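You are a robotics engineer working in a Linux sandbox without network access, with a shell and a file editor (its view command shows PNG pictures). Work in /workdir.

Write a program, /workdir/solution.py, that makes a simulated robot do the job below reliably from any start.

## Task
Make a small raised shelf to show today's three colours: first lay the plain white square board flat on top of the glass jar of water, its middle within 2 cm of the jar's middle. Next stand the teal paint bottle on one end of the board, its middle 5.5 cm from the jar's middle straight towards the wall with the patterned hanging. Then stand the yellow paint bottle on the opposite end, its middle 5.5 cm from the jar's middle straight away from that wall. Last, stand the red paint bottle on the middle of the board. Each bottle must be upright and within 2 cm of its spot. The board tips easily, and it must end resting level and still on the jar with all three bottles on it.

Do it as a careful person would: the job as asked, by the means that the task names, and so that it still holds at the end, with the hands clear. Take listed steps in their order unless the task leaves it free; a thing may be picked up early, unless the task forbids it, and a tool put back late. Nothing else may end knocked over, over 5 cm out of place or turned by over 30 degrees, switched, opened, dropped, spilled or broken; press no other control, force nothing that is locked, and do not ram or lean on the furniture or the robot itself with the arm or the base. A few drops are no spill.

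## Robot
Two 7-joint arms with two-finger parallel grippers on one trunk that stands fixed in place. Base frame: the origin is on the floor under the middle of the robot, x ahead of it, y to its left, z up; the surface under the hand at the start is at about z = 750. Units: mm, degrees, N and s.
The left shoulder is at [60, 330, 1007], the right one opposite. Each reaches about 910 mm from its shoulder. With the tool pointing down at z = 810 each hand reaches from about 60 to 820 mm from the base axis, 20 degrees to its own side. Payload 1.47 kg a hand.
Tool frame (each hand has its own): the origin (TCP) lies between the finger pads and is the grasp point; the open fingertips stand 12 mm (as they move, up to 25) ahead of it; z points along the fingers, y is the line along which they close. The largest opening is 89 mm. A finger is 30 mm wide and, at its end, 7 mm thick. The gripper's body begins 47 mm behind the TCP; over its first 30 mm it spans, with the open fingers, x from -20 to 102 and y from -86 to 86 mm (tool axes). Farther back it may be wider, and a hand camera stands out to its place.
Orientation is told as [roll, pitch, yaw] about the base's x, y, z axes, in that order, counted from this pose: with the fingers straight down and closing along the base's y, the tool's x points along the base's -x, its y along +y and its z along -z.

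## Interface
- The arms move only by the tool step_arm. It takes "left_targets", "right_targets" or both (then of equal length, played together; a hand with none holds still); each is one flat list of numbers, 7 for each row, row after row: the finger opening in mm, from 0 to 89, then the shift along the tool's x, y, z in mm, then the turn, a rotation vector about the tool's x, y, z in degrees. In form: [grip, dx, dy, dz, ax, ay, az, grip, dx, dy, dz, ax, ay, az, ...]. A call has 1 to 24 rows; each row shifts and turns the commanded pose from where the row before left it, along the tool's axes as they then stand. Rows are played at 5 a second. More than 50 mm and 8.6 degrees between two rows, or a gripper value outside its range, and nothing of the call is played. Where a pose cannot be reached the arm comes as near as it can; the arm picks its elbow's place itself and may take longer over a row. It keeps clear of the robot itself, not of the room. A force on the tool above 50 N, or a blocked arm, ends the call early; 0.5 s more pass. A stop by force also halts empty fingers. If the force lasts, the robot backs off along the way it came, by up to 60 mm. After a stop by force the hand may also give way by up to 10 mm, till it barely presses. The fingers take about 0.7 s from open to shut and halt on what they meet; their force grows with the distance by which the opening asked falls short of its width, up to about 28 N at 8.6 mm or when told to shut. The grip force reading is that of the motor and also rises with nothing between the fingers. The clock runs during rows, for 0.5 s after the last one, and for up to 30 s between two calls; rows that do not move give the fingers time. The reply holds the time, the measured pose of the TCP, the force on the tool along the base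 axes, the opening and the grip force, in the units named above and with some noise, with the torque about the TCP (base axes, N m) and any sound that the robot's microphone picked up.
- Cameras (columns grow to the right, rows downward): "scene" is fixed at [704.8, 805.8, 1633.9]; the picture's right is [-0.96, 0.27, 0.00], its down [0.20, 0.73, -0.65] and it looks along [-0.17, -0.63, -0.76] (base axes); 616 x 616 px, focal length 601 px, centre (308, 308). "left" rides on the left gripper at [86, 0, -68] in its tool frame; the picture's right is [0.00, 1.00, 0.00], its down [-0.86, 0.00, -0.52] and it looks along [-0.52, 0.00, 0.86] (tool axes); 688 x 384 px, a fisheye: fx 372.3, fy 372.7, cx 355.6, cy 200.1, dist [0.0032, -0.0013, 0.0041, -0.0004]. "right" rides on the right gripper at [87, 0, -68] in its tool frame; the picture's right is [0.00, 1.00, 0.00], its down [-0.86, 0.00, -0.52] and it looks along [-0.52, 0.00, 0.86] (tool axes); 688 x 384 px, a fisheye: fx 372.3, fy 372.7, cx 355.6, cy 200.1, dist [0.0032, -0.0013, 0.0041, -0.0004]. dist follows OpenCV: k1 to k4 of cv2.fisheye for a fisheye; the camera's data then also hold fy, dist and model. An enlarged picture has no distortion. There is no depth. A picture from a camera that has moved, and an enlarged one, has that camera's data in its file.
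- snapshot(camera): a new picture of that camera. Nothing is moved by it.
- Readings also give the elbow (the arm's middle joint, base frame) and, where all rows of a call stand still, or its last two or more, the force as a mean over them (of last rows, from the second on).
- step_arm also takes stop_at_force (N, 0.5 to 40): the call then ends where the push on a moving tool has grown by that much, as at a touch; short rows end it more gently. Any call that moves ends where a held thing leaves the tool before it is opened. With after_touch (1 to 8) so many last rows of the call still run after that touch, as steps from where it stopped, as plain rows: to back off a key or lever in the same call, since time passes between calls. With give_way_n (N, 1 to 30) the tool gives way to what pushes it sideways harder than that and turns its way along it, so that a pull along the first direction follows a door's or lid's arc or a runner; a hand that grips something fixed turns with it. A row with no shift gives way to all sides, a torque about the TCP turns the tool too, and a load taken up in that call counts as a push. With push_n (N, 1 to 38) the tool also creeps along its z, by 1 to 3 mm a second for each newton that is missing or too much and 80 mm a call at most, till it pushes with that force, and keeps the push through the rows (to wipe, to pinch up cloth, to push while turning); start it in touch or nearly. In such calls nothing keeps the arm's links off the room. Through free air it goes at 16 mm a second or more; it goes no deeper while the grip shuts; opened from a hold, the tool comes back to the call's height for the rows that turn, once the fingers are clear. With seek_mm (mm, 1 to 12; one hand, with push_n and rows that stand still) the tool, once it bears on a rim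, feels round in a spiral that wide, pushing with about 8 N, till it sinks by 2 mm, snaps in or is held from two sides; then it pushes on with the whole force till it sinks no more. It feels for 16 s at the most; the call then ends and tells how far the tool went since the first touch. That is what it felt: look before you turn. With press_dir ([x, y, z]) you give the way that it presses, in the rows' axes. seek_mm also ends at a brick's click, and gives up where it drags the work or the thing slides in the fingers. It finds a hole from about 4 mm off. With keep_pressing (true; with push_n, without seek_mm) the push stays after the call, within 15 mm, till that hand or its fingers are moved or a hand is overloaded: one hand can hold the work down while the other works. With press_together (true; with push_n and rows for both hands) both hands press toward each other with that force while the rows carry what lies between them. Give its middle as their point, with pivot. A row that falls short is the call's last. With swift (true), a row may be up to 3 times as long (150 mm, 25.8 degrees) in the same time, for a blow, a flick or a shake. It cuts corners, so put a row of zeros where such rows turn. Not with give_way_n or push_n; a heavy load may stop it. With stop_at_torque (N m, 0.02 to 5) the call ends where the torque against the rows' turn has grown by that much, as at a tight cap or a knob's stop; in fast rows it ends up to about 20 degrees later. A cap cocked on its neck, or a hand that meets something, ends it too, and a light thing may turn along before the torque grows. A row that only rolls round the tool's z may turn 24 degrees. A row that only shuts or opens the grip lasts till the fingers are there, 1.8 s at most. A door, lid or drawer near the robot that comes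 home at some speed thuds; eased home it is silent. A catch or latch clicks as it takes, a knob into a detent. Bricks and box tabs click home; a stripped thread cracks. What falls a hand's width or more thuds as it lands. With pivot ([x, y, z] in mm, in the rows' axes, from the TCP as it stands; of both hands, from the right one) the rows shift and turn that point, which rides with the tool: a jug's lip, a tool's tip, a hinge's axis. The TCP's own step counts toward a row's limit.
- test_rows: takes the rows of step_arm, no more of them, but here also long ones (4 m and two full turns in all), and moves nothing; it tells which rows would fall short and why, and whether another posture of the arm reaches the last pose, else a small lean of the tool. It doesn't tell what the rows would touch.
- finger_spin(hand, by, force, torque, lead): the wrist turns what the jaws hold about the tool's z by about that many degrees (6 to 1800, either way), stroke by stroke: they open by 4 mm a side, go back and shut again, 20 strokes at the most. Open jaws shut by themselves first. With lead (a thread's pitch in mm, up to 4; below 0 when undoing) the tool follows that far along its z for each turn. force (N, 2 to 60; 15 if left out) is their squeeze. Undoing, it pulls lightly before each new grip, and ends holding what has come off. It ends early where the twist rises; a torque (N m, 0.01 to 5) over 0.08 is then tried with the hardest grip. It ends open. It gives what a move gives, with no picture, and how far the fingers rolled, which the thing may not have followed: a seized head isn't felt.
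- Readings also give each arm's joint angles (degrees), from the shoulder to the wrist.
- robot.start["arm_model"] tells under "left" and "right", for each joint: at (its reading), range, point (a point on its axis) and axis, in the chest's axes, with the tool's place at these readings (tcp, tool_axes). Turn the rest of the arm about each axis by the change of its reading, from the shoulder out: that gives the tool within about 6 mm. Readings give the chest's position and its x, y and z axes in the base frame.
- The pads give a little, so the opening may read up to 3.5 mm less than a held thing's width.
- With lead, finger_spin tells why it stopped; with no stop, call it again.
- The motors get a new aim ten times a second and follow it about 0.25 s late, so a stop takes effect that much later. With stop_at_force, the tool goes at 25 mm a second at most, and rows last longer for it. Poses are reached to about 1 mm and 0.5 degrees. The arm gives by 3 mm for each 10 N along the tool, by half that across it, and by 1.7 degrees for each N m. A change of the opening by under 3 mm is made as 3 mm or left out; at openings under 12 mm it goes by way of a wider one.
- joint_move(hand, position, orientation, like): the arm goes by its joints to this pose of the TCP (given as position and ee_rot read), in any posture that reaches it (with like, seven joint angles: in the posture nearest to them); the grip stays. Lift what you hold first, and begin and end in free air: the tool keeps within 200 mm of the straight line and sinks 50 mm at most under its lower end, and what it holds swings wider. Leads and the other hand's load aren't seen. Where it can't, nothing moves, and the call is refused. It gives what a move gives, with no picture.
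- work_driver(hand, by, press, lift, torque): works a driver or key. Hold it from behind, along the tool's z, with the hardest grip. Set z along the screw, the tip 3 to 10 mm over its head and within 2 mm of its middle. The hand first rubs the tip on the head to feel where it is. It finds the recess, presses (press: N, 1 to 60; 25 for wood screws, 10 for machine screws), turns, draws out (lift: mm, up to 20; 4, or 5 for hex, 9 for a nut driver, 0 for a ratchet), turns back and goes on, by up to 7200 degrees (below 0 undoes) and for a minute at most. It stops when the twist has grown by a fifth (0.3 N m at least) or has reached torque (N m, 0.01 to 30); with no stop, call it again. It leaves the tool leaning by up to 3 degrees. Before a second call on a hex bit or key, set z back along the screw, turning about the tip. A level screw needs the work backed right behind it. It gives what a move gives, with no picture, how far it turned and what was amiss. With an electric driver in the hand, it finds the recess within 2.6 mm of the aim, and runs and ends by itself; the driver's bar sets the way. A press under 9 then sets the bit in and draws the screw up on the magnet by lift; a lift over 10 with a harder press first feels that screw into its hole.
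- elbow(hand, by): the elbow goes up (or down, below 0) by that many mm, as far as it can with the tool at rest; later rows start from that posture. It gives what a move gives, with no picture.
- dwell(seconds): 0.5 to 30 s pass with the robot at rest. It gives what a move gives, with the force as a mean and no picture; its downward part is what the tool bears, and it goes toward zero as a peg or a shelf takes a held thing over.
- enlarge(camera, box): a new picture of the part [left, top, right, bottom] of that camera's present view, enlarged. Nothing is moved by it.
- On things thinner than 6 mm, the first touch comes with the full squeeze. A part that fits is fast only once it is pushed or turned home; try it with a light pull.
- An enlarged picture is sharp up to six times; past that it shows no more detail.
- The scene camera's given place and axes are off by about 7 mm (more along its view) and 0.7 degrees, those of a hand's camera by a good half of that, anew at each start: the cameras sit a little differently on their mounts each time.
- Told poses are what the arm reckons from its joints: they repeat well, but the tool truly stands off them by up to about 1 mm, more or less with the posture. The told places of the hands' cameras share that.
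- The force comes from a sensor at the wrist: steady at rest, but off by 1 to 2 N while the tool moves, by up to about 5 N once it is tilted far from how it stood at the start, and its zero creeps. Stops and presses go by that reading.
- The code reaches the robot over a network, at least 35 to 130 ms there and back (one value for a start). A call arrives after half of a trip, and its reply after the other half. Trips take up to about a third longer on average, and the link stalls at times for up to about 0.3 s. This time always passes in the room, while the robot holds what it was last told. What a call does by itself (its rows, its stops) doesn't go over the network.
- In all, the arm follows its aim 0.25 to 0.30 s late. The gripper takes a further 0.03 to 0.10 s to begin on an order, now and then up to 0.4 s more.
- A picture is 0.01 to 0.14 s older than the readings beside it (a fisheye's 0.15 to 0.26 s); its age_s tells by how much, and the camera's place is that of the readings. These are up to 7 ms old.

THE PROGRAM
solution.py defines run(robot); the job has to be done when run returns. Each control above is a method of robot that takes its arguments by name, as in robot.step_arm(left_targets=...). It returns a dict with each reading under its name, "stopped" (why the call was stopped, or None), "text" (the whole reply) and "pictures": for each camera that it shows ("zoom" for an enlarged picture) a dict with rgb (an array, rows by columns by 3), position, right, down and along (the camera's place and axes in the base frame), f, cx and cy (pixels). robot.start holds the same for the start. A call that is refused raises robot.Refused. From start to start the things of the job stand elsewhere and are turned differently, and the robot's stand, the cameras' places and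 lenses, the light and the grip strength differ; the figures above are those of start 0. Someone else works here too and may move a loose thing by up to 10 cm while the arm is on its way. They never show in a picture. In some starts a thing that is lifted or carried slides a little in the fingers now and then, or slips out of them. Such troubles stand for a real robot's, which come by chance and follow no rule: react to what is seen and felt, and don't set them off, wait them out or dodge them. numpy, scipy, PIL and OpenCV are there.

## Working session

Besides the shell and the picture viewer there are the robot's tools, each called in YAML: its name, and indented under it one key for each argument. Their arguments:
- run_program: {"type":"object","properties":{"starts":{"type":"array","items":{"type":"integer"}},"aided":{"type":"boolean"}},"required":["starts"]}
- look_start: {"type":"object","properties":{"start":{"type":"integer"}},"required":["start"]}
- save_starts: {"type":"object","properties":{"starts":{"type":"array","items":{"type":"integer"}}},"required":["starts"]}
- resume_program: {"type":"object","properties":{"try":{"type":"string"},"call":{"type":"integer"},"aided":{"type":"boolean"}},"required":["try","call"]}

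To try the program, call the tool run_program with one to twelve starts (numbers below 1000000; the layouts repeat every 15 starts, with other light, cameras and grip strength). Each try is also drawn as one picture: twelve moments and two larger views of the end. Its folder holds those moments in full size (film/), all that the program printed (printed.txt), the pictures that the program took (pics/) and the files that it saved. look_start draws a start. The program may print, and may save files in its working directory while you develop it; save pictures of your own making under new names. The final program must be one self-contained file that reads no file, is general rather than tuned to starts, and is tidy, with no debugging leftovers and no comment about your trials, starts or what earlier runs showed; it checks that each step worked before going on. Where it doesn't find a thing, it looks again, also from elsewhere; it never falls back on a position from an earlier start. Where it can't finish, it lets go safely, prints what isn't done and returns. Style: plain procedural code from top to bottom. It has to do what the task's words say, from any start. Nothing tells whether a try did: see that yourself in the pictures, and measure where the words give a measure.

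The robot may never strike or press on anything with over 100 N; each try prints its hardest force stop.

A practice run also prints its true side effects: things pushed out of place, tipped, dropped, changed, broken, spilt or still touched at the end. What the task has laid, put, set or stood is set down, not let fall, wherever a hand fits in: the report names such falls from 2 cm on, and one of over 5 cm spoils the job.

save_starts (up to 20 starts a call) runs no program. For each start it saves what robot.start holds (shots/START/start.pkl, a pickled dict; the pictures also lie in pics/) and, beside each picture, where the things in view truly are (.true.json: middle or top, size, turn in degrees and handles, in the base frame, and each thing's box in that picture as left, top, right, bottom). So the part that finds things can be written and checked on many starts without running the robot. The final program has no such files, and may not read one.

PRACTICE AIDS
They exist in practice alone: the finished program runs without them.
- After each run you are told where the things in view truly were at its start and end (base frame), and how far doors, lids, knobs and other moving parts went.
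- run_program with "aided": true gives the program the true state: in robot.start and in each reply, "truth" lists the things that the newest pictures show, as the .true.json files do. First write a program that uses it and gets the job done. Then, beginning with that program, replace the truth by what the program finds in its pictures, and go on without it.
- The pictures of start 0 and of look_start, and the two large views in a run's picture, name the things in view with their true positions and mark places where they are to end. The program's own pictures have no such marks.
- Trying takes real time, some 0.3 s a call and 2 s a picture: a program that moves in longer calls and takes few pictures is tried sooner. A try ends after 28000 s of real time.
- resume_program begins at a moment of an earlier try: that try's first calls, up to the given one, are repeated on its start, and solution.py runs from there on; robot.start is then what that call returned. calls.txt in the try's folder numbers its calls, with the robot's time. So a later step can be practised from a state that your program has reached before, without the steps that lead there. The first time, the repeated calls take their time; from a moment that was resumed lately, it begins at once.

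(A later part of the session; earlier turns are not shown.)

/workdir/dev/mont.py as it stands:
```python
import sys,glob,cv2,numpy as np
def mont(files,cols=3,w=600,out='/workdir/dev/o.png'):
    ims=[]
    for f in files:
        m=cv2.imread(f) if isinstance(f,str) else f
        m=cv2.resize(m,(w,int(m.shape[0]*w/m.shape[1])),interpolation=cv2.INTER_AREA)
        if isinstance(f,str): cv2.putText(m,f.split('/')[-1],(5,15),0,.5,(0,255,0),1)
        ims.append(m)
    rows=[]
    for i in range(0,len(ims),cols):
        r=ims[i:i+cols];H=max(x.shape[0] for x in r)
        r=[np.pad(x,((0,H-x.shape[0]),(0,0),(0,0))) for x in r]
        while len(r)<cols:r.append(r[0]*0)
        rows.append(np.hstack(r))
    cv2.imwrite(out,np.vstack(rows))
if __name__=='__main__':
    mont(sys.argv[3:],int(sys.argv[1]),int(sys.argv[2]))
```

```bash
cd /workdir && cat src/c_cam.py src/d_map.py
```

```text
# ---------------------------------------------------------------- cameras

def make_view(camera, picture):
    """A picture with its camera's data, and a mask of the pixels that the arms don't hide."""
    view = SimpleNamespace(
        camera=camera, rgb=picture["rgb"][..., :3].astype(np.float32), dist=picture.get("dist"),
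        told_eye=np.array(picture["position"], float),
        told_axes=Rotation.from_matrix(np.column_stack([picture[k] for k in ("right", "down", "along")])).as_matrix(),
        focal=np.array([picture["f"], picture.get("fy", picture["f"])]),
        centre=np.array([picture["cx"], picture["cy"]]) - 0.5)
    correct(view)
    rows, columns = view.rgb.shape[:2]
    rays = rays_of(view, np.stack(np.meshgrid(np.arange(columns), np.arange(rows)), -1))
    view.clear = np.ones((rows, columns), np.float32)
    for hand in HANDS:
        for centre, radius in zip(*spheres_now(hand)):
            way = centre - view.eye
            reach, radius = np.linalg.norm(way), radius + (4 if hand == camera else 12)
            if hand != camera or (radius < 19 and reach > 60):
                view.clear[rays @ way > np.sqrt(max(reach ** 2 - radius ** 2, 0))] = 0
    return view


def correct(view):
    """Apply what is known of how the camera sits on its mount."""
    error = world.mount_error[view.camera]
    view.eye = view.told_eye + view.told_axes @ error[:3]
    view.axes = view.told_axes @ Rotation.from_rotvec(error[3:], degrees=True).as_matrix()


def snap(camera):
    note(world.robot.dwell(seconds=0.5))
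    return make_view(camera, world.robot.snapshot(camera=camera)["pictures"][camera])


def bent(view, angle):
    return angle * np.polyval([*view.dist[::-1], 1], angle ** 2)


def pixels_of(view, points):
    local = (points - view.eye) @ view.axes
    if view.dist is None:
        flat = local[..., :2] / np.maximum(local[..., 2:], 1e-3)
    else:
        radius = np.linalg.norm(local[..., :2], axis=-1, keepdims=True) + 1e-9
        flat = local[..., :2] / radius * bent(view, np.minimum(np.arctan2(radius, local[..., 2:]), 1.5))
    return view.centre + view.focal * flat


def rays_of(view, pixels):
    flat = (pixels - view.centre) / view.focal
    radius = np.linalg.norm(flat, axis=-1, keepdims=True) + 1e-9
    angle = np.arctan(radius) if view.dist is None else 2 * radius - bent(view, radius)
    return np.concatenate([flat / radius * np.sin(angle), np.cos(angle)], -1) @ view.axes.T


def sample(view, image, points):
    """Values of an image of this view (or of a tuple of them) at points of the room; 0 outside the picture."""
    pixels = pixels_of(view, points).astype(np.float32).reshape(-1, points.shape[-2], 2)
    values = [cv2.remap(layer, pixels, None, cv2.INTER_LINEAR).reshape(points.shape[:-1] + layer.shape[2:])
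              for layer in (image if isinstance(image, tuple) else [image])]
    return values if isinstance(image, tuple) else values[0]


def level_grid(centre, half, cell, z, yaw=0.0):
    """A square of points at height z; the first index runs along yaw, the second to its left."""
    steps = np.arange(-half, half + cell / 2, cell)
    return at_height(centre, z) + steps[:, None, None] * heading(yaw) + steps[None, :, None] * heading(yaw + 90)


def view_pose(hand, eye, target, spin):
    """The tool pose whose camera looks from eye at target, with the fingers on the side of bearing spin."""
    along = unit(target - eye)
    right = unit(np.cross(heading(spin), along))
    offset, axes = world.mount[hand]
    rot = np.column_stack([right, np.cross(along, right), along]) @ axes.T
    return eye - rot @ offset, rot


def features(view):
    """SIFT features of the picture and of its copy laid flat on the table: [(rays, descriptors)] * 2."""
    grey = cv2.createCLAHE(3.0, (8, 8)).apply(view.rgb.mean(2).astype(np.uint8))
    grid = level_grid((650, 0), 600, 1.5, TABLE_Z)
    near = (unit(view.eye - grid)[..., 2] > 0.45) * sample(view, view.clear, grid)
    found = []
    for image, mask in ((grey, view.clear), (sample(view, grey, grid), near)):
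        mask = cv2.erode((mask > 0.99).astype(np.uint8), np.ones((13, 13), np.uint8))
        keys, descriptors = cv2.SIFT_create(1500, contrastThreshold=0.02, enable_precise_upscale=True
                                            ).detectAndCompute(image, mask)
        pixels = np.array([key.pt for key in keys]).reshape(-1, 2)
        if image is grey:
            rays = rays_of(view, pixels)
        else:
            rays = unit(grid[0, 0] + 1.5 * pixels[:, ::-1] @ np.eye(2, 3) - view.eye)
        found.append((rays, unit(descriptors) if keys else np.zeros((0, 128))))
    return found


def meet(eye_a, ray_a, eye_b, ray_b):
    """Where pairs of rays come nearest, by what angle (radians) they miss, and the nearer range."""
    normal, base = np.cross(ray_a, ray_b), eye_b - eye_a
    size = (normal ** 2).sum(-1) + 1e-9
    range_a = (np.cross(base, ray_b) * normal).sum(-1) / size
    range_b = (np.cross(base, ray_a) * normal).sum(-1) / size
    point = (eye_a + ray_a * range_a[:, None] + eye_b + ray_b * range_b[:, None]) / 2
    miss = (base * normal).sum(-1) / np.sqrt(size * (range_a ** 2 + range_b ** 2 + 1))
    return point, miss, np.minimum(range_a, range_b)


def match_views(views):
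    """Pairs of rays that show the same feature: their view numbers and their directions in the camera's axes."""
    found = [features(view) for view in views]
    numbers, directions = [], []
    for (a, b), kind in product(combinations(range(len(views)), 2), range(2)):
        (rays_a, keys_a), (rays_b, keys_b) = found[a][kind], found[b][kind]
        base = views[b].eye - views[a].eye
        if min(len(rays_a), len(rays_b)) < 10 or np.linalg.norm(base) < 80:
            continue
        unlike = np.sqrt(np.maximum(2 - 2 * keys_a @ keys_b.T, 0))
        unlike[np.abs(unit(np.cross(rays_a, base)) @ rays_b.T) > 0.06] = 0.8
        best, two = unlike.argmin(1), np.partition(unlike, 1, axis=1)[:, :2]
        _, miss, reach = meet(views[a].eye, rays_a, views[b].eye, rays_b[best])
        good = ((two[:, 0] < 0.7 * two[:, 1]) & (two[:, 0] < 0.45) & (unlike.argmin(0)[best] == np.arange(len(best)))
                & (np.abs(miss) < 0.04) & (reach > 150) & (reach < 1600))
        for i in np.flatnonzero(good)[:200]:
            numbers.append((a, b))
            directions.append((rays_a[i] @ views[a].axes, rays_b[best[i]] @ views[b].axes))
    return np.array(numbers), np.array(directions)


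def calibrate(views):
    """Find each camera's mounting error from features that the views share; returns those features' places."""
    numbers, directions = match_views(views)
    if len(numbers) < 100:
        raise Trouble("the pictures share too few features")
    cameras = list(world.mount_error)
    spread = np.array([[7] * 3 + [0.7] * 3 if name == "scene" else [4] * 3 + [0.4] * 3 for name in cameras]).ravel()

    def triangulate(errors):
        world.mount_error.update(zip(cameras, errors.reshape(-1, 6)))
        for view in views:
            correct(view)
        eyes = np.array([view.eye for view in views])[numbers]
        rays = (np.array([view.axes for view in views])[numbers] @ directions[..., None])[..., 0]
        return meet(eyes[:, 0], rays[:, 0], eyes[:, 1], rays[:, 1])

    errors = np.zeros(len(spread))
    for scale in (0.01, 0.003, 0.001):
        errors = least_squares(lambda e: np.r_[triangulate(e)[1] / scale, e / spread], errors,
                               loss="cauchy", x_scale=spread, max_nfev=15).x
    points, miss, _ = triangulate(errors)
    return points[np.abs(miss) < 0.002]


def find_wall(points):
    """The level direction towards the upright plane that bears most features, and its distance; or None."""
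    high = points[points[:, 2] > TABLE_Z + 60]
    count, normal, distance = 0, None, 0
    for yaw in range(-180, 180):
        counts = np.convolve(np.histogram(high @ heading(yaw), np.arange(400, 2000, 10))[0], np.ones(5), "same")
        if counts.max() > count:
            count, normal, distance = counts.max(), heading(yaw), 405 + 10 * counts.argmax()
    if count < 60:
        return None
    for _ in range(3):
        inliers = high[np.abs(high @ normal - distance) < 45]
        spread, axes = np.linalg.eigh(np.cov(inliers[:, :2].T))
        normal = at_height(axes[:, 0] * np.sign(axes[:, 0] @ normal[:2]), 0)
        distance = np.median(inliers @ normal)
    print('wall', count, len(high), np.sqrt(spread).round())  # DBG
    return (normal, distance) if spread[1] > 100 ** 2 else None


# ---------------------------------------------------------------- the table

def blur(image, sigma):
    return cv2.GaussianBlur(image, (0, 0), sigma)


def warmth(view):
    """Log of red over blue: high on wood, about 0 on the board and low on glass."""
    return np.log((view.rgb[..., 0] + 6) / (view.rgb[..., 2] + 6))


def median_seen(views, images, grid, steepness=0.45):
    """For each point the median of what the views show there (NaN if none does), and how many do."""
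    seen = np.array([(sample(v, v.clear, grid) > 0.99) & (unit(v.eye - grid)[..., 2] > steepness) for v in views])
    values = np.sort(np.where(seen, [sample(v, image, grid) for v, image in zip(views, images)], np.nan), 0)
    count = seen.sum(0)
    return np.take_along_axis(values, np.maximum(count - 1, 0)[None] // 2, 0)[0], count


def grain_agreement(views, grid):
    """How well the views' fine textures agree on the grid: high on the table top, about 0 beside it."""
    total, squares, count = np.zeros((3,) + grid.shape[:2], np.float32)
    for view in views:
        seen = (sample(view, view.clear, grid) > 0.99) & (unit(view.eye - grid)[..., 2] > 0.5)
        seen = cv2.erode(seen.astype(np.uint8), np.ones((9, 9), np.uint8))
        light = np.log(sample(view, blur(view.rgb.mean(2), 0.7), grid) + 8)
        grain = blur(light, 1) - blur(light, 3)
        grain *= seen / np.sqrt(blur(grain ** 2, 4) + 1e-5)
        total, squares, count = total + grain, squares + grain ** 2, count + seen
    return blur(total ** 2 - squares, 4) / blur(count * (count - 1) + 0.01, 4), count


def sharpen_edge(views, middle, inward, half_length):
    """Shift and turn a guessed table edge to where the views from over the table see a step in brightness."""
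    views = [view for view in views if (view.eye - middle) @ heading(inward) > 0] or views
    along = np.linspace(-half_length, half_length, 80)[:, None]
    across = np.arange(-30.0, 56.0)[:, None, None]
    lights = [np.log(view.rgb.mean(2) + 8) for view in views]
    best = (0, middle, inward)
    for yaw in inward + np.arange(-4, 4.1, 0.25):
        points = middle + along * heading(yaw + 90) + across * heading(yaw)
        strength = np.zeros(len(across) - 4)
        for view, light in zip(views, lights):
            seen = (sample(view, view.clear, points) > 0.99).all(0) & (unit(view.eye - points[0])[:, 2] > 0.45)
            if seen.sum() > 25:
                light = sample(view, light, points)[:, seen]
                strength += np.abs(np.median(light[4:] - light[:-4], 1)) * seen.sum()
        if strength.max() > best[0]:
            best = (strength.max(), middle + across[strength.argmax() + 2, 0] * heading(yaw), yaw)
    return best[1:]


def map_table(views):
    """Find the table's front edge, its right end, the open bay beside that end, and the bare wood."""
    views = [view for view in views if view.camera != "scene"]
    yaw = bearing(world.wallward)
    grid = level_grid((600, 0), 700, 2, TABLE_Z, yaw)
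    agreement, count = grain_agreement(views, grid)
    warm = median_seen(views, [warmth(view) for view in views], grid)[0]
    known = (count >= 3) & (grid[..., 0] > 185)
    world.wood = float(np.median(warm[known & (agreement > 0.5)]))
    wooden = warm > 0.62 * world.wood
    top = np.where(known & wooden, np.clip(agreement - 0.25, -0.2, 0.2), 0)
    corners = cv2.boxFilter(top, -1, (200, 130), anchor=(0, 0), borderType=cv2.BORDER_CONSTANT)
    corners -= np.roll(cv2.boxFilter(top, -1, (200, 20), anchor=(0, 0), borderType=cv2.BORDER_CONSTANT), 20, 0) / 2
    corners -= np.roll(cv2.boxFilter(top, -1, (40, 130), anchor=(0, 0), borderType=cv2.BORDER_CONSTANT), 40, 1) / 2
    row, column = np.unravel_index(corners.argmax(), corners.shape)
    print('corner', corners.max().round(3), round(world.wood, 2))  # DBG
    if corners.max() < 0.12:
        raise Trouble("the table's edges were not found")
    corner = grid[row, column]
    front, yaw = sharpen_edge(views, corner + 330 * heading(yaw + 90), yaw, 300)
    end, _ = sharpen_edge(views, corner + 150 * heading(yaw), yaw + 90, 130)
    world.wallward, world.leftward = heading(yaw), heading(yaw + 90)
    world.corner = at_height((front @ world.wallward) * world.wallward + (end @ world.leftward) * world.leftward, TABLE_Z)
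    bay = (blur(agreement, 3) > 0.35) | ~wooden
    blocked = (bay & known)[row + 75:, max(column - 125, 0):column - 15].mean(1) > 0.3
    world.bay_depth = 140 + 2 * int(np.argmax(np.r_[blocked, True]))

    world.cells = level_grid(world.corner, 1100, 4, TABLE_Z, yaw)
    depth, width = np.moveaxis(table_axes(world.cells), -1, 0)
    warm, count = median_seen(views, [warmth(view) for view in views], world.cells)
    world.on_table = (depth >= 0) & (width >= 0)
    world.open_space = (depth < 0) | ((width < 0) & (depth < world.bay_depth))
    world.clutter = ~world.open_space & ~(world.on_table & (warm > 0.62 * world.wood))
    world.clutter = ndimage.binary_opening(world.clutter, np.ones((2, 2)))


def table_axes(points):
    """How far points lie behind the table's front edge and to the left of its right end."""
    return (points - world.corner) @ np.column_stack([world.wallward, world.leftward])


def cell_value(field, points):
    index = np.moveaxis(table_axes(points) + 1100, -1, 0) / 4
    return ndimage.map_coordinates(field, index, order=1, mode="nearest")


def clear_clutter(mask):
    """Strike cells from the clutter and renew the distance maps."""
    world.clutter &= ~(mask & world.on_table)
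    world.to_clutter = 4 * ndimage.distance_transform_edt(~world.clutter)
    world.to_table = 4 * ndimage.distance_transform_edt(world.open_space)


def surface_gap(centres):
    """Distance from an arm's spheres to the table, the wall and the clutter (taken as taller for the links)."""
    z = centres[..., 2]
    if world.to_table is None:
        return np.minimum(z - 880, 850 - centres[..., 0])
    tops = np.r_[np.full(z.shape[1] - 10, CLUTTER_Z), np.full(4, CLUTTER_Z + 30), np.full(6, CLUTTER_Z + 130)]
    gap = world.wall_distance - 40 - centres @ world.wallward
    for field, top in ((world.to_table, TABLE_Z), (world.to_clutter, tops)):
        gap = np.minimum(gap, np.hypot(cell_value(field, centres), np.maximum(z - top, 0)))
    return gap
```

```bash
cd /workdir && cat src/e_find.py dev/e3.py dev/off.py dev/t5.py
```

```text
# ---------------------------------------------------------------- finding the things

PAINTS = {"teal": (0.16, 0.66, 0.73), "yellow": (0.79, 0.61, 0.03), "red": (0.98, 0.12, 0.17)}


def outline_contrast(view, image, points, tangents, centres, probe):
    """Image value just inside minus just outside the outlines (one a row), and where that can be seen."""
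    out = unit(np.cross(tangents, points - view.eye))
    out *= probe * np.sign(((points - centres[:, None]) * out).sum(-1, keepdims=True))
    (inner, outer), clear = sample(view, (image, view.clear), np.stack([points - out, points + out]))
    return inner - outer, clear.min(0) > 0.99


def cylinder_outline(view, feet, axes, radius, low, high, capped=False):
    """Points, tangents and centres of the outlines of cylinders; a capped one shows its upper end's near arc."""
    way = view.eye - feet
    level = (way * axes).sum(-1, keepdims=True)
    facing = way - level * axes
    limit = np.arccos(np.minimum(radius / (np.linalg.norm(facing, axis=-1, keepdims=True) + 1e-6), 1))
    facing = unit(facing + 1e-6)[:, None]
    sideways = np.cross(axes[:, None], facing)
    share = np.linspace(-0.9, 0.9, 12)
    near, far = limit * share, np.pi + (np.pi - limit) * share
    angles = np.hstack([np.where(level < low, far, near), np.where((level > high) & (not capped), far, near),
                        limit + 0 * share, -limit + 0 * share])[..., None]
    heights = np.r_[np.full(12, low), np.full(12, high), np.tile((low + high + share * (high - low)) / 2, 2)]
    points = (feet[:, None] + axes[:, None] * heights[:, None]
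              + radius * (np.cos(angles) * facing + np.sin(angles) * sideways))
    tangents = np.cos(angles) * sideways - np.sin(angles) * facing
    tangents[:, 24:] = axes[:, None]
    return points, tangents, feet + axes * (low + high) / 2


def mean_seen(parts, least):
    """Mean of the seen contrasts of several outlines; fewer than least seen points count against it."""
    return sum((step * seen).sum(1) for step, seen in parts) / np.maximum(sum(s.sum(1) for _, s in parts), least)


def climb(score, start, steps):
    """Search around start, in ever finer steps, for the values with the best score(values, probe)."""
    moves = np.array(list(product(*[(0, -step, step) if step else (0,) for step in steps])))
    best = np.array(start, float)
    for scale, probe in ((1, 5), (0.5, 3), (0.25, 2), (0.1, 1.5)):
        for _ in range(8):
            choice = score(best + scale * moves, probe).argmax()
            best = best + scale * moves[choice]
            if choice == 0:
                break
    return score(best[None], 3)[0], best


def peaks(field, grid, count, size):
    """The places of the highest local maxima of a field."""
    field = np.nan_to_num(field)
    rows, columns = np.nonzero((field == ndimage.maximum_filter(field, size)) & (field > 0))
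    places = []
    for k in np.argsort(-field[rows, columns]):
        if all(apart(grid[rows[k], columns[k]], place) > 20 for place in places):
            places.append(grid[rows[k], columns[k]])
        if len(places) == count:
            break
    return places


def nearest_views(views, place, count=4):
    """The views that show this place from nearest by."""
    showing = [view for view in views if sample(view, view.clear, level_grid(place, 20, 20, place[2])).mean() > 0.5]
    return sorted(showing or views, key=lambda view: np.linalg.norm(view.eye - place))[:count]


def search_grid(z, cell=4):
    return level_grid((620, 0), 700, cell, z)


def fit_board(views, guess, steps):
    """Fit a level square (x, y, z, yaw) to the views; the score is about 1 for the plain board."""
    views = nearest_views(views, np.array(guess[:3]))
    blues = [view.rgb[..., 2] / np.percentile(view.rgb[..., 2], 99) for view in views]
    side, share = np.repeat(np.arange(4) * 90, 14), np.tile(np.linspace(-68, 68, 14), 4)

    def score(values, probe):
        angles = np.radians(values[:, 3:] + side)
        normals = np.stack([np.cos(angles), np.sin(angles), 0 * angles], -1)
        tangents = np.cross(UP, normals)
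        rim = values[:, None, :3] + BOARD_HALF * normals + share[:, None] * tangents
        parts = []
        for view, blue in zip(views, blues):
            points = rim - UP * BOARD_THICK / 2 * np.sign(((view.eye - rim) * normals).sum(-1, keepdims=True))
            step, seen = outline_contrast(view, blue, points, tangents, values[:, :3], probe)
            parts.append((np.tanh(step / 0.5) / 0.8, seen & (unit(view.eye - rim)[..., 2] > 0.3)))
        return mean_seen(parts, 24)

    return climb(score, guess, steps)


def find_board(views, z=TABLE_Z + BOARD_THICK / 2):
    """The plain square board as (x, y, z, yaw), lying level at about this height; or None."""
    grid = search_grid(z)
    pale = [(np.abs(warmth(v)) < 0.35) & (v.rgb.min(2) > 0.5 * np.percentile(v.rgb.max(2), 97)) for v in views]
    pale = median_seen(views, [mask.astype(np.float32) for mask in pale], grid, 0.3)[0]
    plain = cv2.boxFilter(np.nan_to_num(pale, nan=0.6), -1, (25, 25)) - 0.75
    best = (0.6, None)
    for place in peaks(blur(plain, 3), grid, 5, 15):
        for yaw in (0, 30, 60):
            score, board = fit_board(views, [*place, yaw], (8, 8, 0, 8))
            inside = np.nan_to_num(pale, nan=1)[square_gap(grid, board) < -10]
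            if score > best[0] and inside.mean() > 0.93 - 0.2 * (z > CLUTTER_Z):
                best = (score, board)
    print('board', np.round(best[0], 2), best[1])  # DBG
    return best[1]


def square_gap(points, board):
    """Level distance from points to the board's outline; below 0 inside."""
    local = np.abs((points - board[:3]) @ turn("z", board[3])[:, :2]) - BOARD_HALF
    return np.linalg.norm(np.maximum(local, 0), axis=-1) + np.minimum(local.max(-1), 0)


def fit_jar(views, guess):
    """Fit the jar's outline: the glass is cooler in colour than wood, and darker or lighter than the rest."""
    views = nearest_views(views, at_height(guess, TABLE_Z + JAR_HEIGHT / 2))
    images = [np.dstack([-warmth(view), np.log(view.rgb.mean(2) + 10)]) for view in views]

    def score(feet, probe):
        parts = []
        for view, image in zip(views, images):
            outline = cylinder_outline(view, feet, 0 * feet + UP, JAR_RADIUS, 1, JAR_HEIGHT - 1)
            step, seen = outline_contrast(view, image, *outline, probe)
            parts.append((np.clip(step[..., 0], 0, 1) + 0.5 * np.minimum(np.abs(step[..., 1]), 0.4), seen))
        return mean_seen(parts, 30)

    return climb(score, at_height(guess, TABLE_Z), (6, 6, 0))


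def find_jar(views):
    """The middle of the jar's foot, or None."""
    cools = [np.clip(1.6 - 2 * warmth(view) / world.wood, 0, 1) for view in views]
    field = 0
    for height in (15, 45, 80):
        grid = search_grid(TABLE_Z + height)
        cool = np.nan_to_num(median_seen(views, cools, grid, 0.3)[0])
        field = field + blur(cool, 5) - blur(cool, 14)
    fits = [fit_jar(views, place) for place in peaks(field, grid, 8, 9)]
    print('jar', sorted([round(float(f[0]), 2) for f in fits])[::-1][:4])  # DBG
    score, foot = max(fits, key=lambda fit: fit[0], default=(0, None))
    return foot if score > 0.4 else None


def paint_share(view, paint):
    """How much of each pixel has the colour of this paint."""
    unlike = np.linalg.norm(unit(view.rgb + 2) - PAINTS[paint], axis=-1)
    return np.clip(1.4 - unlike / (0.13 if paint == "yellow" else 0.25), 0, 1).astype(np.float32)


def bottle_axis(values):
    """Unit vectors for rows of (x, y, z, yaw, lean towards yaw, lean to its left)."""
    return Rotation.from_euler("xyz", values[:, [5, 4, 3]] * [-1, 1, 1], degrees=True).apply(UP)


def fit_bottle(views, paint, guess, steps):
    """Fit a bottle, told by its middle and its lean, by its band of colour and its white cap."""
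    views = nearest_views(views, np.array(guess[:3]))
    images = [(paint_share(view, paint), np.log(view.rgb.min(2) + 15)) for view in views]

    def score(values, probe):
        axes = bottle_axis(values)
        feet = values[:, :3] - BOTTLE_HEIGHT / 2 * axes
        bands, caps = [], []
        for view, (colour, white) in zip(views, images):
            step, seen = outline_contrast(
                view, colour, *cylinder_outline(view, feet, axes, BOTTLE_RADIUS, 35, 71, True), probe)
            bands.append((step, seen))
            step, seen = outline_contrast(
                view, white, *cylinder_outline(view, feet, axes, 14, 74, BOTTLE_HEIGHT), probe)
            caps.append((np.clip(step, 0, 1), seen))
        return 0.7 * mean_seen(bands, 24) + 0.3 * mean_seen(caps, 24)

    return climb(score, guess, steps)


def find_bottle(views, paint):
    """The bottle's foot and axis, whether it stands or lies on the table or stands on the shelf; or None."""
    shares = [paint_share(view, paint) for view in views]
    best = (0.35, None)
    for base, lean in ((TABLE_Z, 0), (SHELF_Z, 0), (TABLE_Z, 90)):
        middle = base + (BOTTLE_RADIUS if lean else BOTTLE_HEIGHT / 2)
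        grid = search_grid(middle)
        seen = [sample(view, view.clear, grid) for view in views]
        field = sum(sample(v, share, grid) * s for v, share, s in zip(views, shares, seen)) / (sum(seen) + 0.5)
        for place in peaks(blur(field, 2) - 0.15, grid, 3, 9):
            for yaw in range(0, 360, 45) if lean else [0]:
                fit = fit_bottle(views, paint, [*place, yaw, lean, 0], (6, 6, 4, 12 * (lean > 0), 0, 0))
                best = max(best, fit, key=lambda fit: fit[0])
        print('  ', paint, base, lean, np.round(best[0], 2))  # DBG
        if best[0] > 0.48:
            break
    print(paint, np.round(best[0], 2), best[1])  # DBG
    if best[1] is None:
        return None
    axis = bottle_axis(best[1][None])[0]
    return best[1][:3] - BOTTLE_HEIGHT / 2 * axis, axis


import pickle,time
LOG=open("log.txt","w")
def print(*a): LOG.write(" ".join(map(str,a))+"\n");LOG.flush()
def surface_gap(c): return c[...,2]-900
def view_pose(hand, eye, target, spin):
    along = unit(target - eye)
    right = unit(np.cross(heading(spin), along))
    offset, axes = world.mount[hand]
    rot = np.column_stack([right, np.cross(along, right), along]) @ axes.T
    return eye - rot @ offset, rot
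def run(robot):
    world.robot=robot;world.reading=dict(robot.start);world.arm_model=robot.start['arm_model']
    world.opening={h:89 for h in HANDS};world.bottles={};world.jar=world.shelf=None
    world.mount={}
    for h in HANDS:
        p,R=pose_of(h);c=robot.start['pictures'][h]
        world.mount[h]=R.T@(c['position']-p),R.T@np.column_stack([c['right'],c['down'],c['along']])
    out=[]
    def snap(h):
        r=robot.snapshot(camera=h);out.append((h,r['pictures'][h],{k:v for k,v in world.reading.items() if k not in('pictures','text')},r.get('truth')))
    for h in HANDS: park(h)
    snap('scene')
    for h in HANDS:
        s=SIDE[h]
        for eye,tg,spin in [((370,300,1230),(400,250,750),180),((640,260,1230),(720,230,750),180),((480,30,1230),(560,100,750),100),
                            ((300,330,1200),(650,200,750),25),((380,120,1180),(1000,120,880),0),((400,320,1130),(1000,200,880),5)]:
            t=time.time()
            m=np.array([1,s,1.])
            routes=[[view_pose(h,eye*m,tg*m,spin*s+d)] for d in (0,-15,15)]
            n=enter_route(h,routes,rank_routes(h,routes,89,[]))
            print(h,eye,n,world.reading['clock'],round(time.time()-t,1),world.reading[h+'_elbow'])
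            if n is not None: snap(h)
        park(h)
    pickle.dump((robot.start,out),open('survey.pkl','wb'))
import pickle,glob,time,sys,os
for f in sorted(glob.glob('/workdir/src/[a-y]_*.py')): exec(compile(open(f).read(),f,'exec'))
sys.path.insert(0,'/workdir/dev')
from mont import mont
RUNS=sorted(glob.glob('/workdir/runs/00[45]_start*/'),key=lambda s:int(s.split('start')[1][:-1])%15)
def setup(run,calib=True):
    start,out=pickle.load(open(run+'survey.pkl','rb'))
    world.arm_model=start['arm_model'];world.mount_error={c:np.zeros(6) for c in('left','right','scene')}
    world.bottles={};world.jar=world.shelf=None
    T={t['name']:t for t in start['truth']}
    views=[]
    cache=run+'cal.pkl'
    if calib and os.path.exists(cache): world.mount_error,world.points=pickle.load(open(cache,'rb'))
    for cam,pic,rd,tr in out:
        world.reading=rd;views.append(make_view(cam,pic))
        for t in tr or []: T[t['name']]=t
    return views,T
exec(open('/workdir/dev/off.py').read())
np.set_printoptions(precision=1,suppress=True,linewidth=200)
import builtins
L=[]
def print(*a): L.append(a)
for run in RUNS:
    views,T=setup(run);t=time.time();L.clear()
    world.wallward,world.wall_distance=find_wall(world.points);w0=bearing(world.wallward)
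    map_table(views)
    s=f"{run[-8:]} {w0:.1f} {bearing(world.wallward):.1f} {table_axes(np.array(T['butterfly painting']['centre']))} "
    vs=views[1:]
    b=find_board(vs);tb=T['practice canvas board']
    s+=f"B {L[-1][1]} {b[:2]-tb['centre'][:2]} {(b[3]-tb['yaw']+45)%90-45:.1f} " if b is not None else 'noB '
    j=find_jar(vs)
    s+=f"J {L[-1][1]} {j[:2]-T['rinse jar']['centre'][:2]} " if j is not None else f'noJ {L[-1]}'
    for c in PAINTS:
        f=find_bottle(vs,c)
        s+=f"{c[0]} {L[-1][1]} {f[0]-at_height(T[c+' paint bottle']['centre'],750)} " if f is not None else 'no'+c
    builtins.print(s,round(time.time()-t))
```

```bash
cd /workdir && cat dev/lib0.py dev/e2.py dev/common.py dev/mont.py; ls runs runs/*_start1 ; cat shots/0/pics/000_scene.true.json | head -c 4000
```

```text
import numpy as np, cv2, pickle
from scipy.spatial.transform import Rotation as Rot
DOWN=np.diag([-1.,1,-1])
S={}
def upd(r):
    S.update(r); return r
def pose(h):
    return np.array(S[h+'_position'],float), Rot.from_euler('xyz',S[h+'_ee_rot'],degrees=True).as_matrix()@DOWN
def rpy(R): return [float(v) for v in Rot.from_matrix(R@DOWN).as_euler('xyz',degrees=True)]
def Rz(a): return Rot.from_euler('z',a,degrees=True).as_matrix()
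def aim(yaw,tilt,roll=0):
    return Rz(yaw)@Rot.from_euler('y',-tilt,degrees=True).as_matrix()@DOWN@Rz(roll)
def fk(m,q,chest=np.array([0,0,1007.])):
    R=np.eye(3);t=np.zeros(3);P=[];A=[]
    for a,p,d in zip(m['axis'],m['point'],np.radians(np.asarray(q)-m['at'])):
        a=np.array(a);a=a/np.linalg.norm(a);p=np.array(p)
        P.append(R@p+t+chest);A.append(R@a)
        Q=cv2.Rodrigues(a*d)[0]
        t=t+R@(p-Q@p);R=R@Q
    return R@np.array(m['tcp'])+t+chest,R@np.array(m['tool_axes']).T,np.array(P),np.array(A)
def ik(m,p,R,q0,n=100,margin=4):
    q=np.array(q0,float);lo,hi=np.array(m['range']).T;lo=lo+margin;hi=hi-margin
    for i in range(n):
        p1,R1,P,A=fk(m,q)
        e=np.r_[(p-p1)/300,cv2.Rodrigues(R@R1.T)[0].ravel()]
        if np.linalg.norm(e)<1e-3: return q
        J=np.vstack([np.cross(A,p1-P).T/300,A.T])
        free=np.ones(7)
        for k in range(3):
            Jf=J*free
            d=Jf.T@np.linalg.solve(Jf@Jf.T+1e-3*np.eye(6),e)
            bad=((q<=lo)&(d<0))|((q>=hi)&(d>0))
            if not bad.any(): break
            free[bad]=0
        d=np.degrees(d);d*=min(1,20/abs(d).max())
        q=np.clip(q+d,lo,hi)
    return None
GRIP={'left':89,'right':89}
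def rows(p0,R0,p1,R1,g,step=40,turn=8):
    w=Rot.from_matrix(R0.T@R1).as_rotvec()
    n=max(1,int(np.ceil(max(np.linalg.norm(p1-p0)/step,np.degrees(np.linalg.norm(w))/turn))))
    out=[]
    for i in range(n):
        Ri=R0@Rot.from_rotvec(w*i/n).as_matrix()
        out.append([g,*(Ri.T@(p1-p0)/n),*np.degrees(w/n)])
    return out
def move(robot,h,p=None,R=None,g=None,step=40,turn=8,hold=0,**kw):
    p0,R0=pose(h)
    p=p0 if p is None else np.array(p,float);R=R0 if R is None else R
    if g is not None: GRIP[h]=g
    rs=rows(p0,R0,p,R,GRIP[h],step,turn)+[[GRIP[h],0,0,0,0,0,0]]*hold
    for i in range(0,len(rs),24):
        r=upd(robot.step_arm(**{h+'_targets':[float(v) for x in rs[i:i+24] for v in x]},**kw))
        if r['stopped']: break
    p1,R1=pose(h)
    print(h,'move',np.round(p),'err',np.round(p1-p,1),round(np.degrees(Rot.from_matrix(R1.T@R).magnitude()),1),'F',S[h+'_wrist_force'],'w',S[h+'_width'],S[h+'_grip_force'],'q',np.round(S[h+'_joint angles']).astype(int),r['stopped'],list(r.get('pictures',{})),S['clock'])
    return r
def truth(name):
    T=S['truth']
    if isinstance(T,dict): T=T.get('things',T)
    for t in T:
        if t['name']==name: return t
def proj(p,P):
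    D=P-np.asarray(p['position'])
    return np.array([p['cx']+p['f']*(D@p['right'])/(D@p['along']),p['cy']+p['f']*(D@p['down'])/(D@p['along'])])
def zoom(robot,P,r=60):
    c=proj(robot.start['pictures']['scene'],np.array(P))
    c=np.clip(c,r,616-r)
    upd(robot.enlarge(camera='scene',box=[int(c[0]-r),int(c[1]-r),int(c[0]+r),int(c[1]+r)]))
def jm(robot,h,p,R,like=None):
    m=robot.start['arm_model'][h]
    q=ik(m,np.array(p),R,S[h+'_joint angles'] if like is None else like,300)
    print('ik',None if q is None else np.round(q))
    kw={} if q is None else dict(like=[float(v) for v in q])
    r=upd(robot.joint_move(hand=h,position=[float(v) for v in p],orientation=rpy(R),**kw))
    print('jm',r['stopped'],pose(h)[0],S[h+'_joint angles'],S[h+'_elbow'],S['clock'])
def run(robot):
    upd(robot.start)
    h='left'
    u=np.array([.7071,-.7071,0]);v=np.array([.7071,.7071,0]);Z=np.array([0,0,1.])
    b=np.array(truth('practice canvas board')['centre']);j=np.array(truth('rinse jar')['centre'])
    R=aim(-20,25)
    p=np.array([b[0],b[1],754.])-R[:,2]*20
    move(robot,h,p+Z*100,R,g=50)
    upd(robot.snapshot(camera='left'))
    move(robot,h,p+Z*20,R)
    move(robot,h,p-Z*5,R,step=2,stop_at_force=3)
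    zoom(robot,p+Z*60)
    upd(robot.snapshot(camera='left'))
    p1=pose(h)[0]-Z*1.5
    move(robot,h,p1,R)
    d=(236-b@u)*u
    move(robot,h,p1+d/2,R,step=15)
    print(truth('practice canvas board'))
    move(robot,h,p1+d,R,step=15)
    move(robot,h,p1+d+Z*120,R)
    upd(robot.snapshot(camera='scene'))
    upd(robot.snapshot(camera='left'))
    print(truth('practice canvas board'))
    b=np.array(truth('practice canvas board')['centre'])
    R=aim(-45,90,90)
    g=b-u*75
    jm(robot,h,g-u*90+Z*130,R)
    move(robot,h,g-u*90,R,g=40)
    upd(robot.snapshot(camera='left'))
    move(robot,h,g,R,step=15)
    upd(robot.snapshot(camera='left'))
    zoom(robot,g-u*50,70)
    r=upd(robot.dwell(seconds=2));print(r['text'])
    move(robot,h,g=0,hold=2)
    move(robot,h,g+Z*130,R,step=20)
    r=upd(robot.dwell(seconds=2));print(r['text'])
    upd(robot.snapshot(camera='left'))
    zoom(robot,g-u*50+Z*130,70)
    print(truth('practice canvas board'))
    t=j-u*75;t[2]=844
    move(robot,h,t+Z*30,R,step=20)
    upd(robot.snapshot(camera='left'))
    move(robot,h,t-Z*5,R,step=2,stop_at_force=1)
    zoom(robot,t,70)
    upd(robot.snapshot(camera='left'))
    print(truth('practice canvas board'))
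    move(robot,h,g=25,hold=2)
    move(robot,h,pose(h)[0]-u*70,R,step=15)
    upd(robot.snapshot(camera='scene'))
    print(truth('practice canvas board'))
import json,pickle,numpy as np,cv2
def load(i):
    d=pickle.load(open(f'/workdir/shots/{i}/start.pkl','rb'))
    T={}
    for c in ['scene','left','right']:
        for t in json.load(open(f'/workdir/shots/{i}/pics/000_{c}.true.json'))['things']: T[t['name']]=t
    return d,T
def proj(p,P):
    D=P-np.asarray(p['position'])
    x=D@np.asarray(p['right']);y=D@np.asarray(p['down']);z=D@np.asarray(p['along'])
    if p.get('model')=='fisheye':
        r=np.hypot(x,y)+1e-9;t=np.arctan2(r,z);k=p['dist']
        td=t*(1+k[0]*t**2+k[1]*t**4+k[2]*t**6+k[3]*t**8)
        return np.stack([p['cx']+p['f']*td*x/r,p['cy']+p['fy']*td*y/r],-1)
    z=np.maximum(z,1e-6)
    return np.stack([p['cx']+p['f']*x/z,p['cy']+p['f']*y/z],-1)
def ortho(p,z=750,x0=-200,x1=1400,y0=-800,y1=1000,s=2):
    X,Y=np.meshgrid(np.arange(x1,x0,-s),np.arange(y1,y0,-s),indexing='ij')
    uv=proj(p,np.stack([X,Y,X*0+z],-1).astype(float)).astype(np.float32)
    return cv2.remap(p['rgb'],uv[...,0],uv[...,1],cv2.INTER_LINEAR)
import sys,glob,cv2,numpy as np
def mont(files,cols=3,w=600,out='/workdir/dev/o.png'):
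    ims=[]
    for f in files:
        m=cv2.imread(f) if isinstance(f,str) else f
        m=cv2.resize(m,(w,int(m.shape[0]*w/m.shape[1])),interpolation=cv2.INTER_AREA)
        if isinstance(f,str): cv2.putText(m,f.split('/')[-1],(5,15),0,.5,(0,255,0),1)
        ims.append(m)
    rows=[]
    for i in range(0,len(ims),cols):
        r=ims[i:i+cols];H=max(x.shape[0] for x in r)
        r=[np.pad(x,((0,H-x.shape[0]),(0,0),(0,0))) for x in r]
        while len(r)<cols:r.append(r[0]*0)
        rows.append(np.hstack(r))
    cv2.imwrite(out,np.vstack(rows))
if __name__=='__main__':
    mont(sys.argv[3:],int(sys.argv[1]),int(sys.argv[2]))
runs:
002_start1
003_start1
004_start0
004_start14
005_start16
005_start17
005_start18
005_start19
005_start20
005_start21
005_start22
005_start23
005_start24
005_start25
005_start26
005_start27

runs/002_start1:
calls.txt
film
film.png
pics
printed.txt
solution.py

runs/003_start1:
calls.txt
film
film.png
pics
printed.txt
solution.py
{"time_s": 0.0, "things": [{"name": "practice canvas board", "centre": [873.0, 203.0, 752.0], "size": [150.0, 150.0, 4.0], "yaw": -141.0, "tilt": 0, "foot_top_z": [750.0, 754.0], "box": [46, 357, 175, 465]}, {"name": "rinse jar", "centre": [802.0, 31.0, 796.0], "size": [76.0, 76.0, 92.0], "yaw": -135.0, "tilt": 0, "foot_top_z": [750.0, 842.0], "box": [114, 276, 165, 338]}, {"name": "teal paint bottle", "centre": [784.0, -330.0, 793.0], "size": [33.0, 33.0, 86.0], "yaw": 143.0, "tilt": 0, "foot_top_z": [750.0, 836.0], "box": [123, 176, 144, 207]}, {"name": "yellow paint bottle", "centre": [762.0, -397.0, 793.0], "size": [33.0, 33.0, 86.0], "yaw": -178.0, "tilt": 0, "foot_top_z": [750.0, 836.0], "box": [131, 157, 151, 187]}, {"name": "red paint bottle", "centre": [688.0, -324.0, 793.0], "size": [33.0, 33.0, 86.0], "yaw":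 111.0, "tilt": 0, "foot_top_z": [750.0, 836.0], "box": [168, 170, 187, 202]}, {"name": "red paint flip lid", "centre": [688.0, -323.0, 845.0], "handles": [[702.0, -318.0, 847.0]], "moves": "turns", "axis": [0.35, -0.94, 0.0], "pivot": [674.0, -329.0, 842.0], "now": -0.0, "shut_open": [0.0, 150.0], "box": [165, 158, 180, 168]}, {"name": "red paint bottle cap", "centre": [688.0, -324.0, 832.0], "size": [28.0, 28.0, 19.0], "yaw": 111.0, "tilt": 0, "foot_top_z": [823.0, 842.0], "box": [167, 165, 181, 175]}, {"name": "rose window painting", "centre": [591.0, -424.0, 758.0], "size": [196.0, 203.0, 15.0], "yaw": -138.0, "tilt": 0, "foot_top_z": [750.0, 765.0], "box": [155, 129, 271, 201]}, {"name": "orange-tipped pen", "centre": [655.0, -314.0, 755.0], "size": [10.0, 11.0, 134.0], "yaw": 119.0, "tilt": 90, "foot_top_z": [750.0, 760.0], "box": [186, 187, 215, 212]}, {"name": "yellow paint flip lid", "centre": [762.0, -396.0, 845.0], "handles": [[752.0, -385.0, 847.0]], "moves": "turns", "axis": [0.74, 0.67, 0.0], "pivot": [772.0, -407.0, 842.0], "now": -0.0, "shut_open": [0.0, 150.0], "box": [129, 144, 142, 154]}, {"name": "orange-tipped pen cap", "centre": [683.0, -361.0, 755.0], "size": [11.0, 14.0, 38.0], "yaw": 119.0, "tilt": 90, "foot_top_z": [750.0, 761.0]}, {"name": "teal paint flip lid", "centre": [784.0, -329.0, 845.0], "handles": [[769.0, -326.0, 847.0]], "moves": "turns", "axis": [0.21, 0.98, 0.0], "pivot": [798.0, -333.0, 842.0], "now": -0.0, "shut_open": [0.0, 150.0], "box": [121, 163, 136, 173]}, {"name": "yellow paint bottle cap", "centre": [762.0, -397.0, 832.0], "size": [28.0, 28.0, 19.0], "yaw": -178.0, "tilt": 0, "foot_top_z": [823.0, 842.0], "box": [130, 151, 144, 161]}, {"name": "teal paint bottle cap", "centre": [784.0, -330.0, 832.0], "size": [28.0, 28.0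, 19.0], "yaw": 143.0, "tilt": 0, "foot_top_z": [823.0, 842.0], "box": [122, 170, 137, 180]}, {"name": "butterfly painting", "centre": [732.0, -170.0, 758.0], "size": [200.0, 203.0, 15.0], "yaw": -135.0, "tilt": 0, "foot_top_z": [750.0, 765.0], "box": [99, 199, 235, 293]}, {"name": "short dotting tool", "centre": [709.0, -526.0, 754.0], "size": [104.0, 8.0, 8.0], "yaw": -17.0, "tilt": 0, "foot_top_z": [750.0, 758.0], "box": [143, 146, 181, 150]}]}
```

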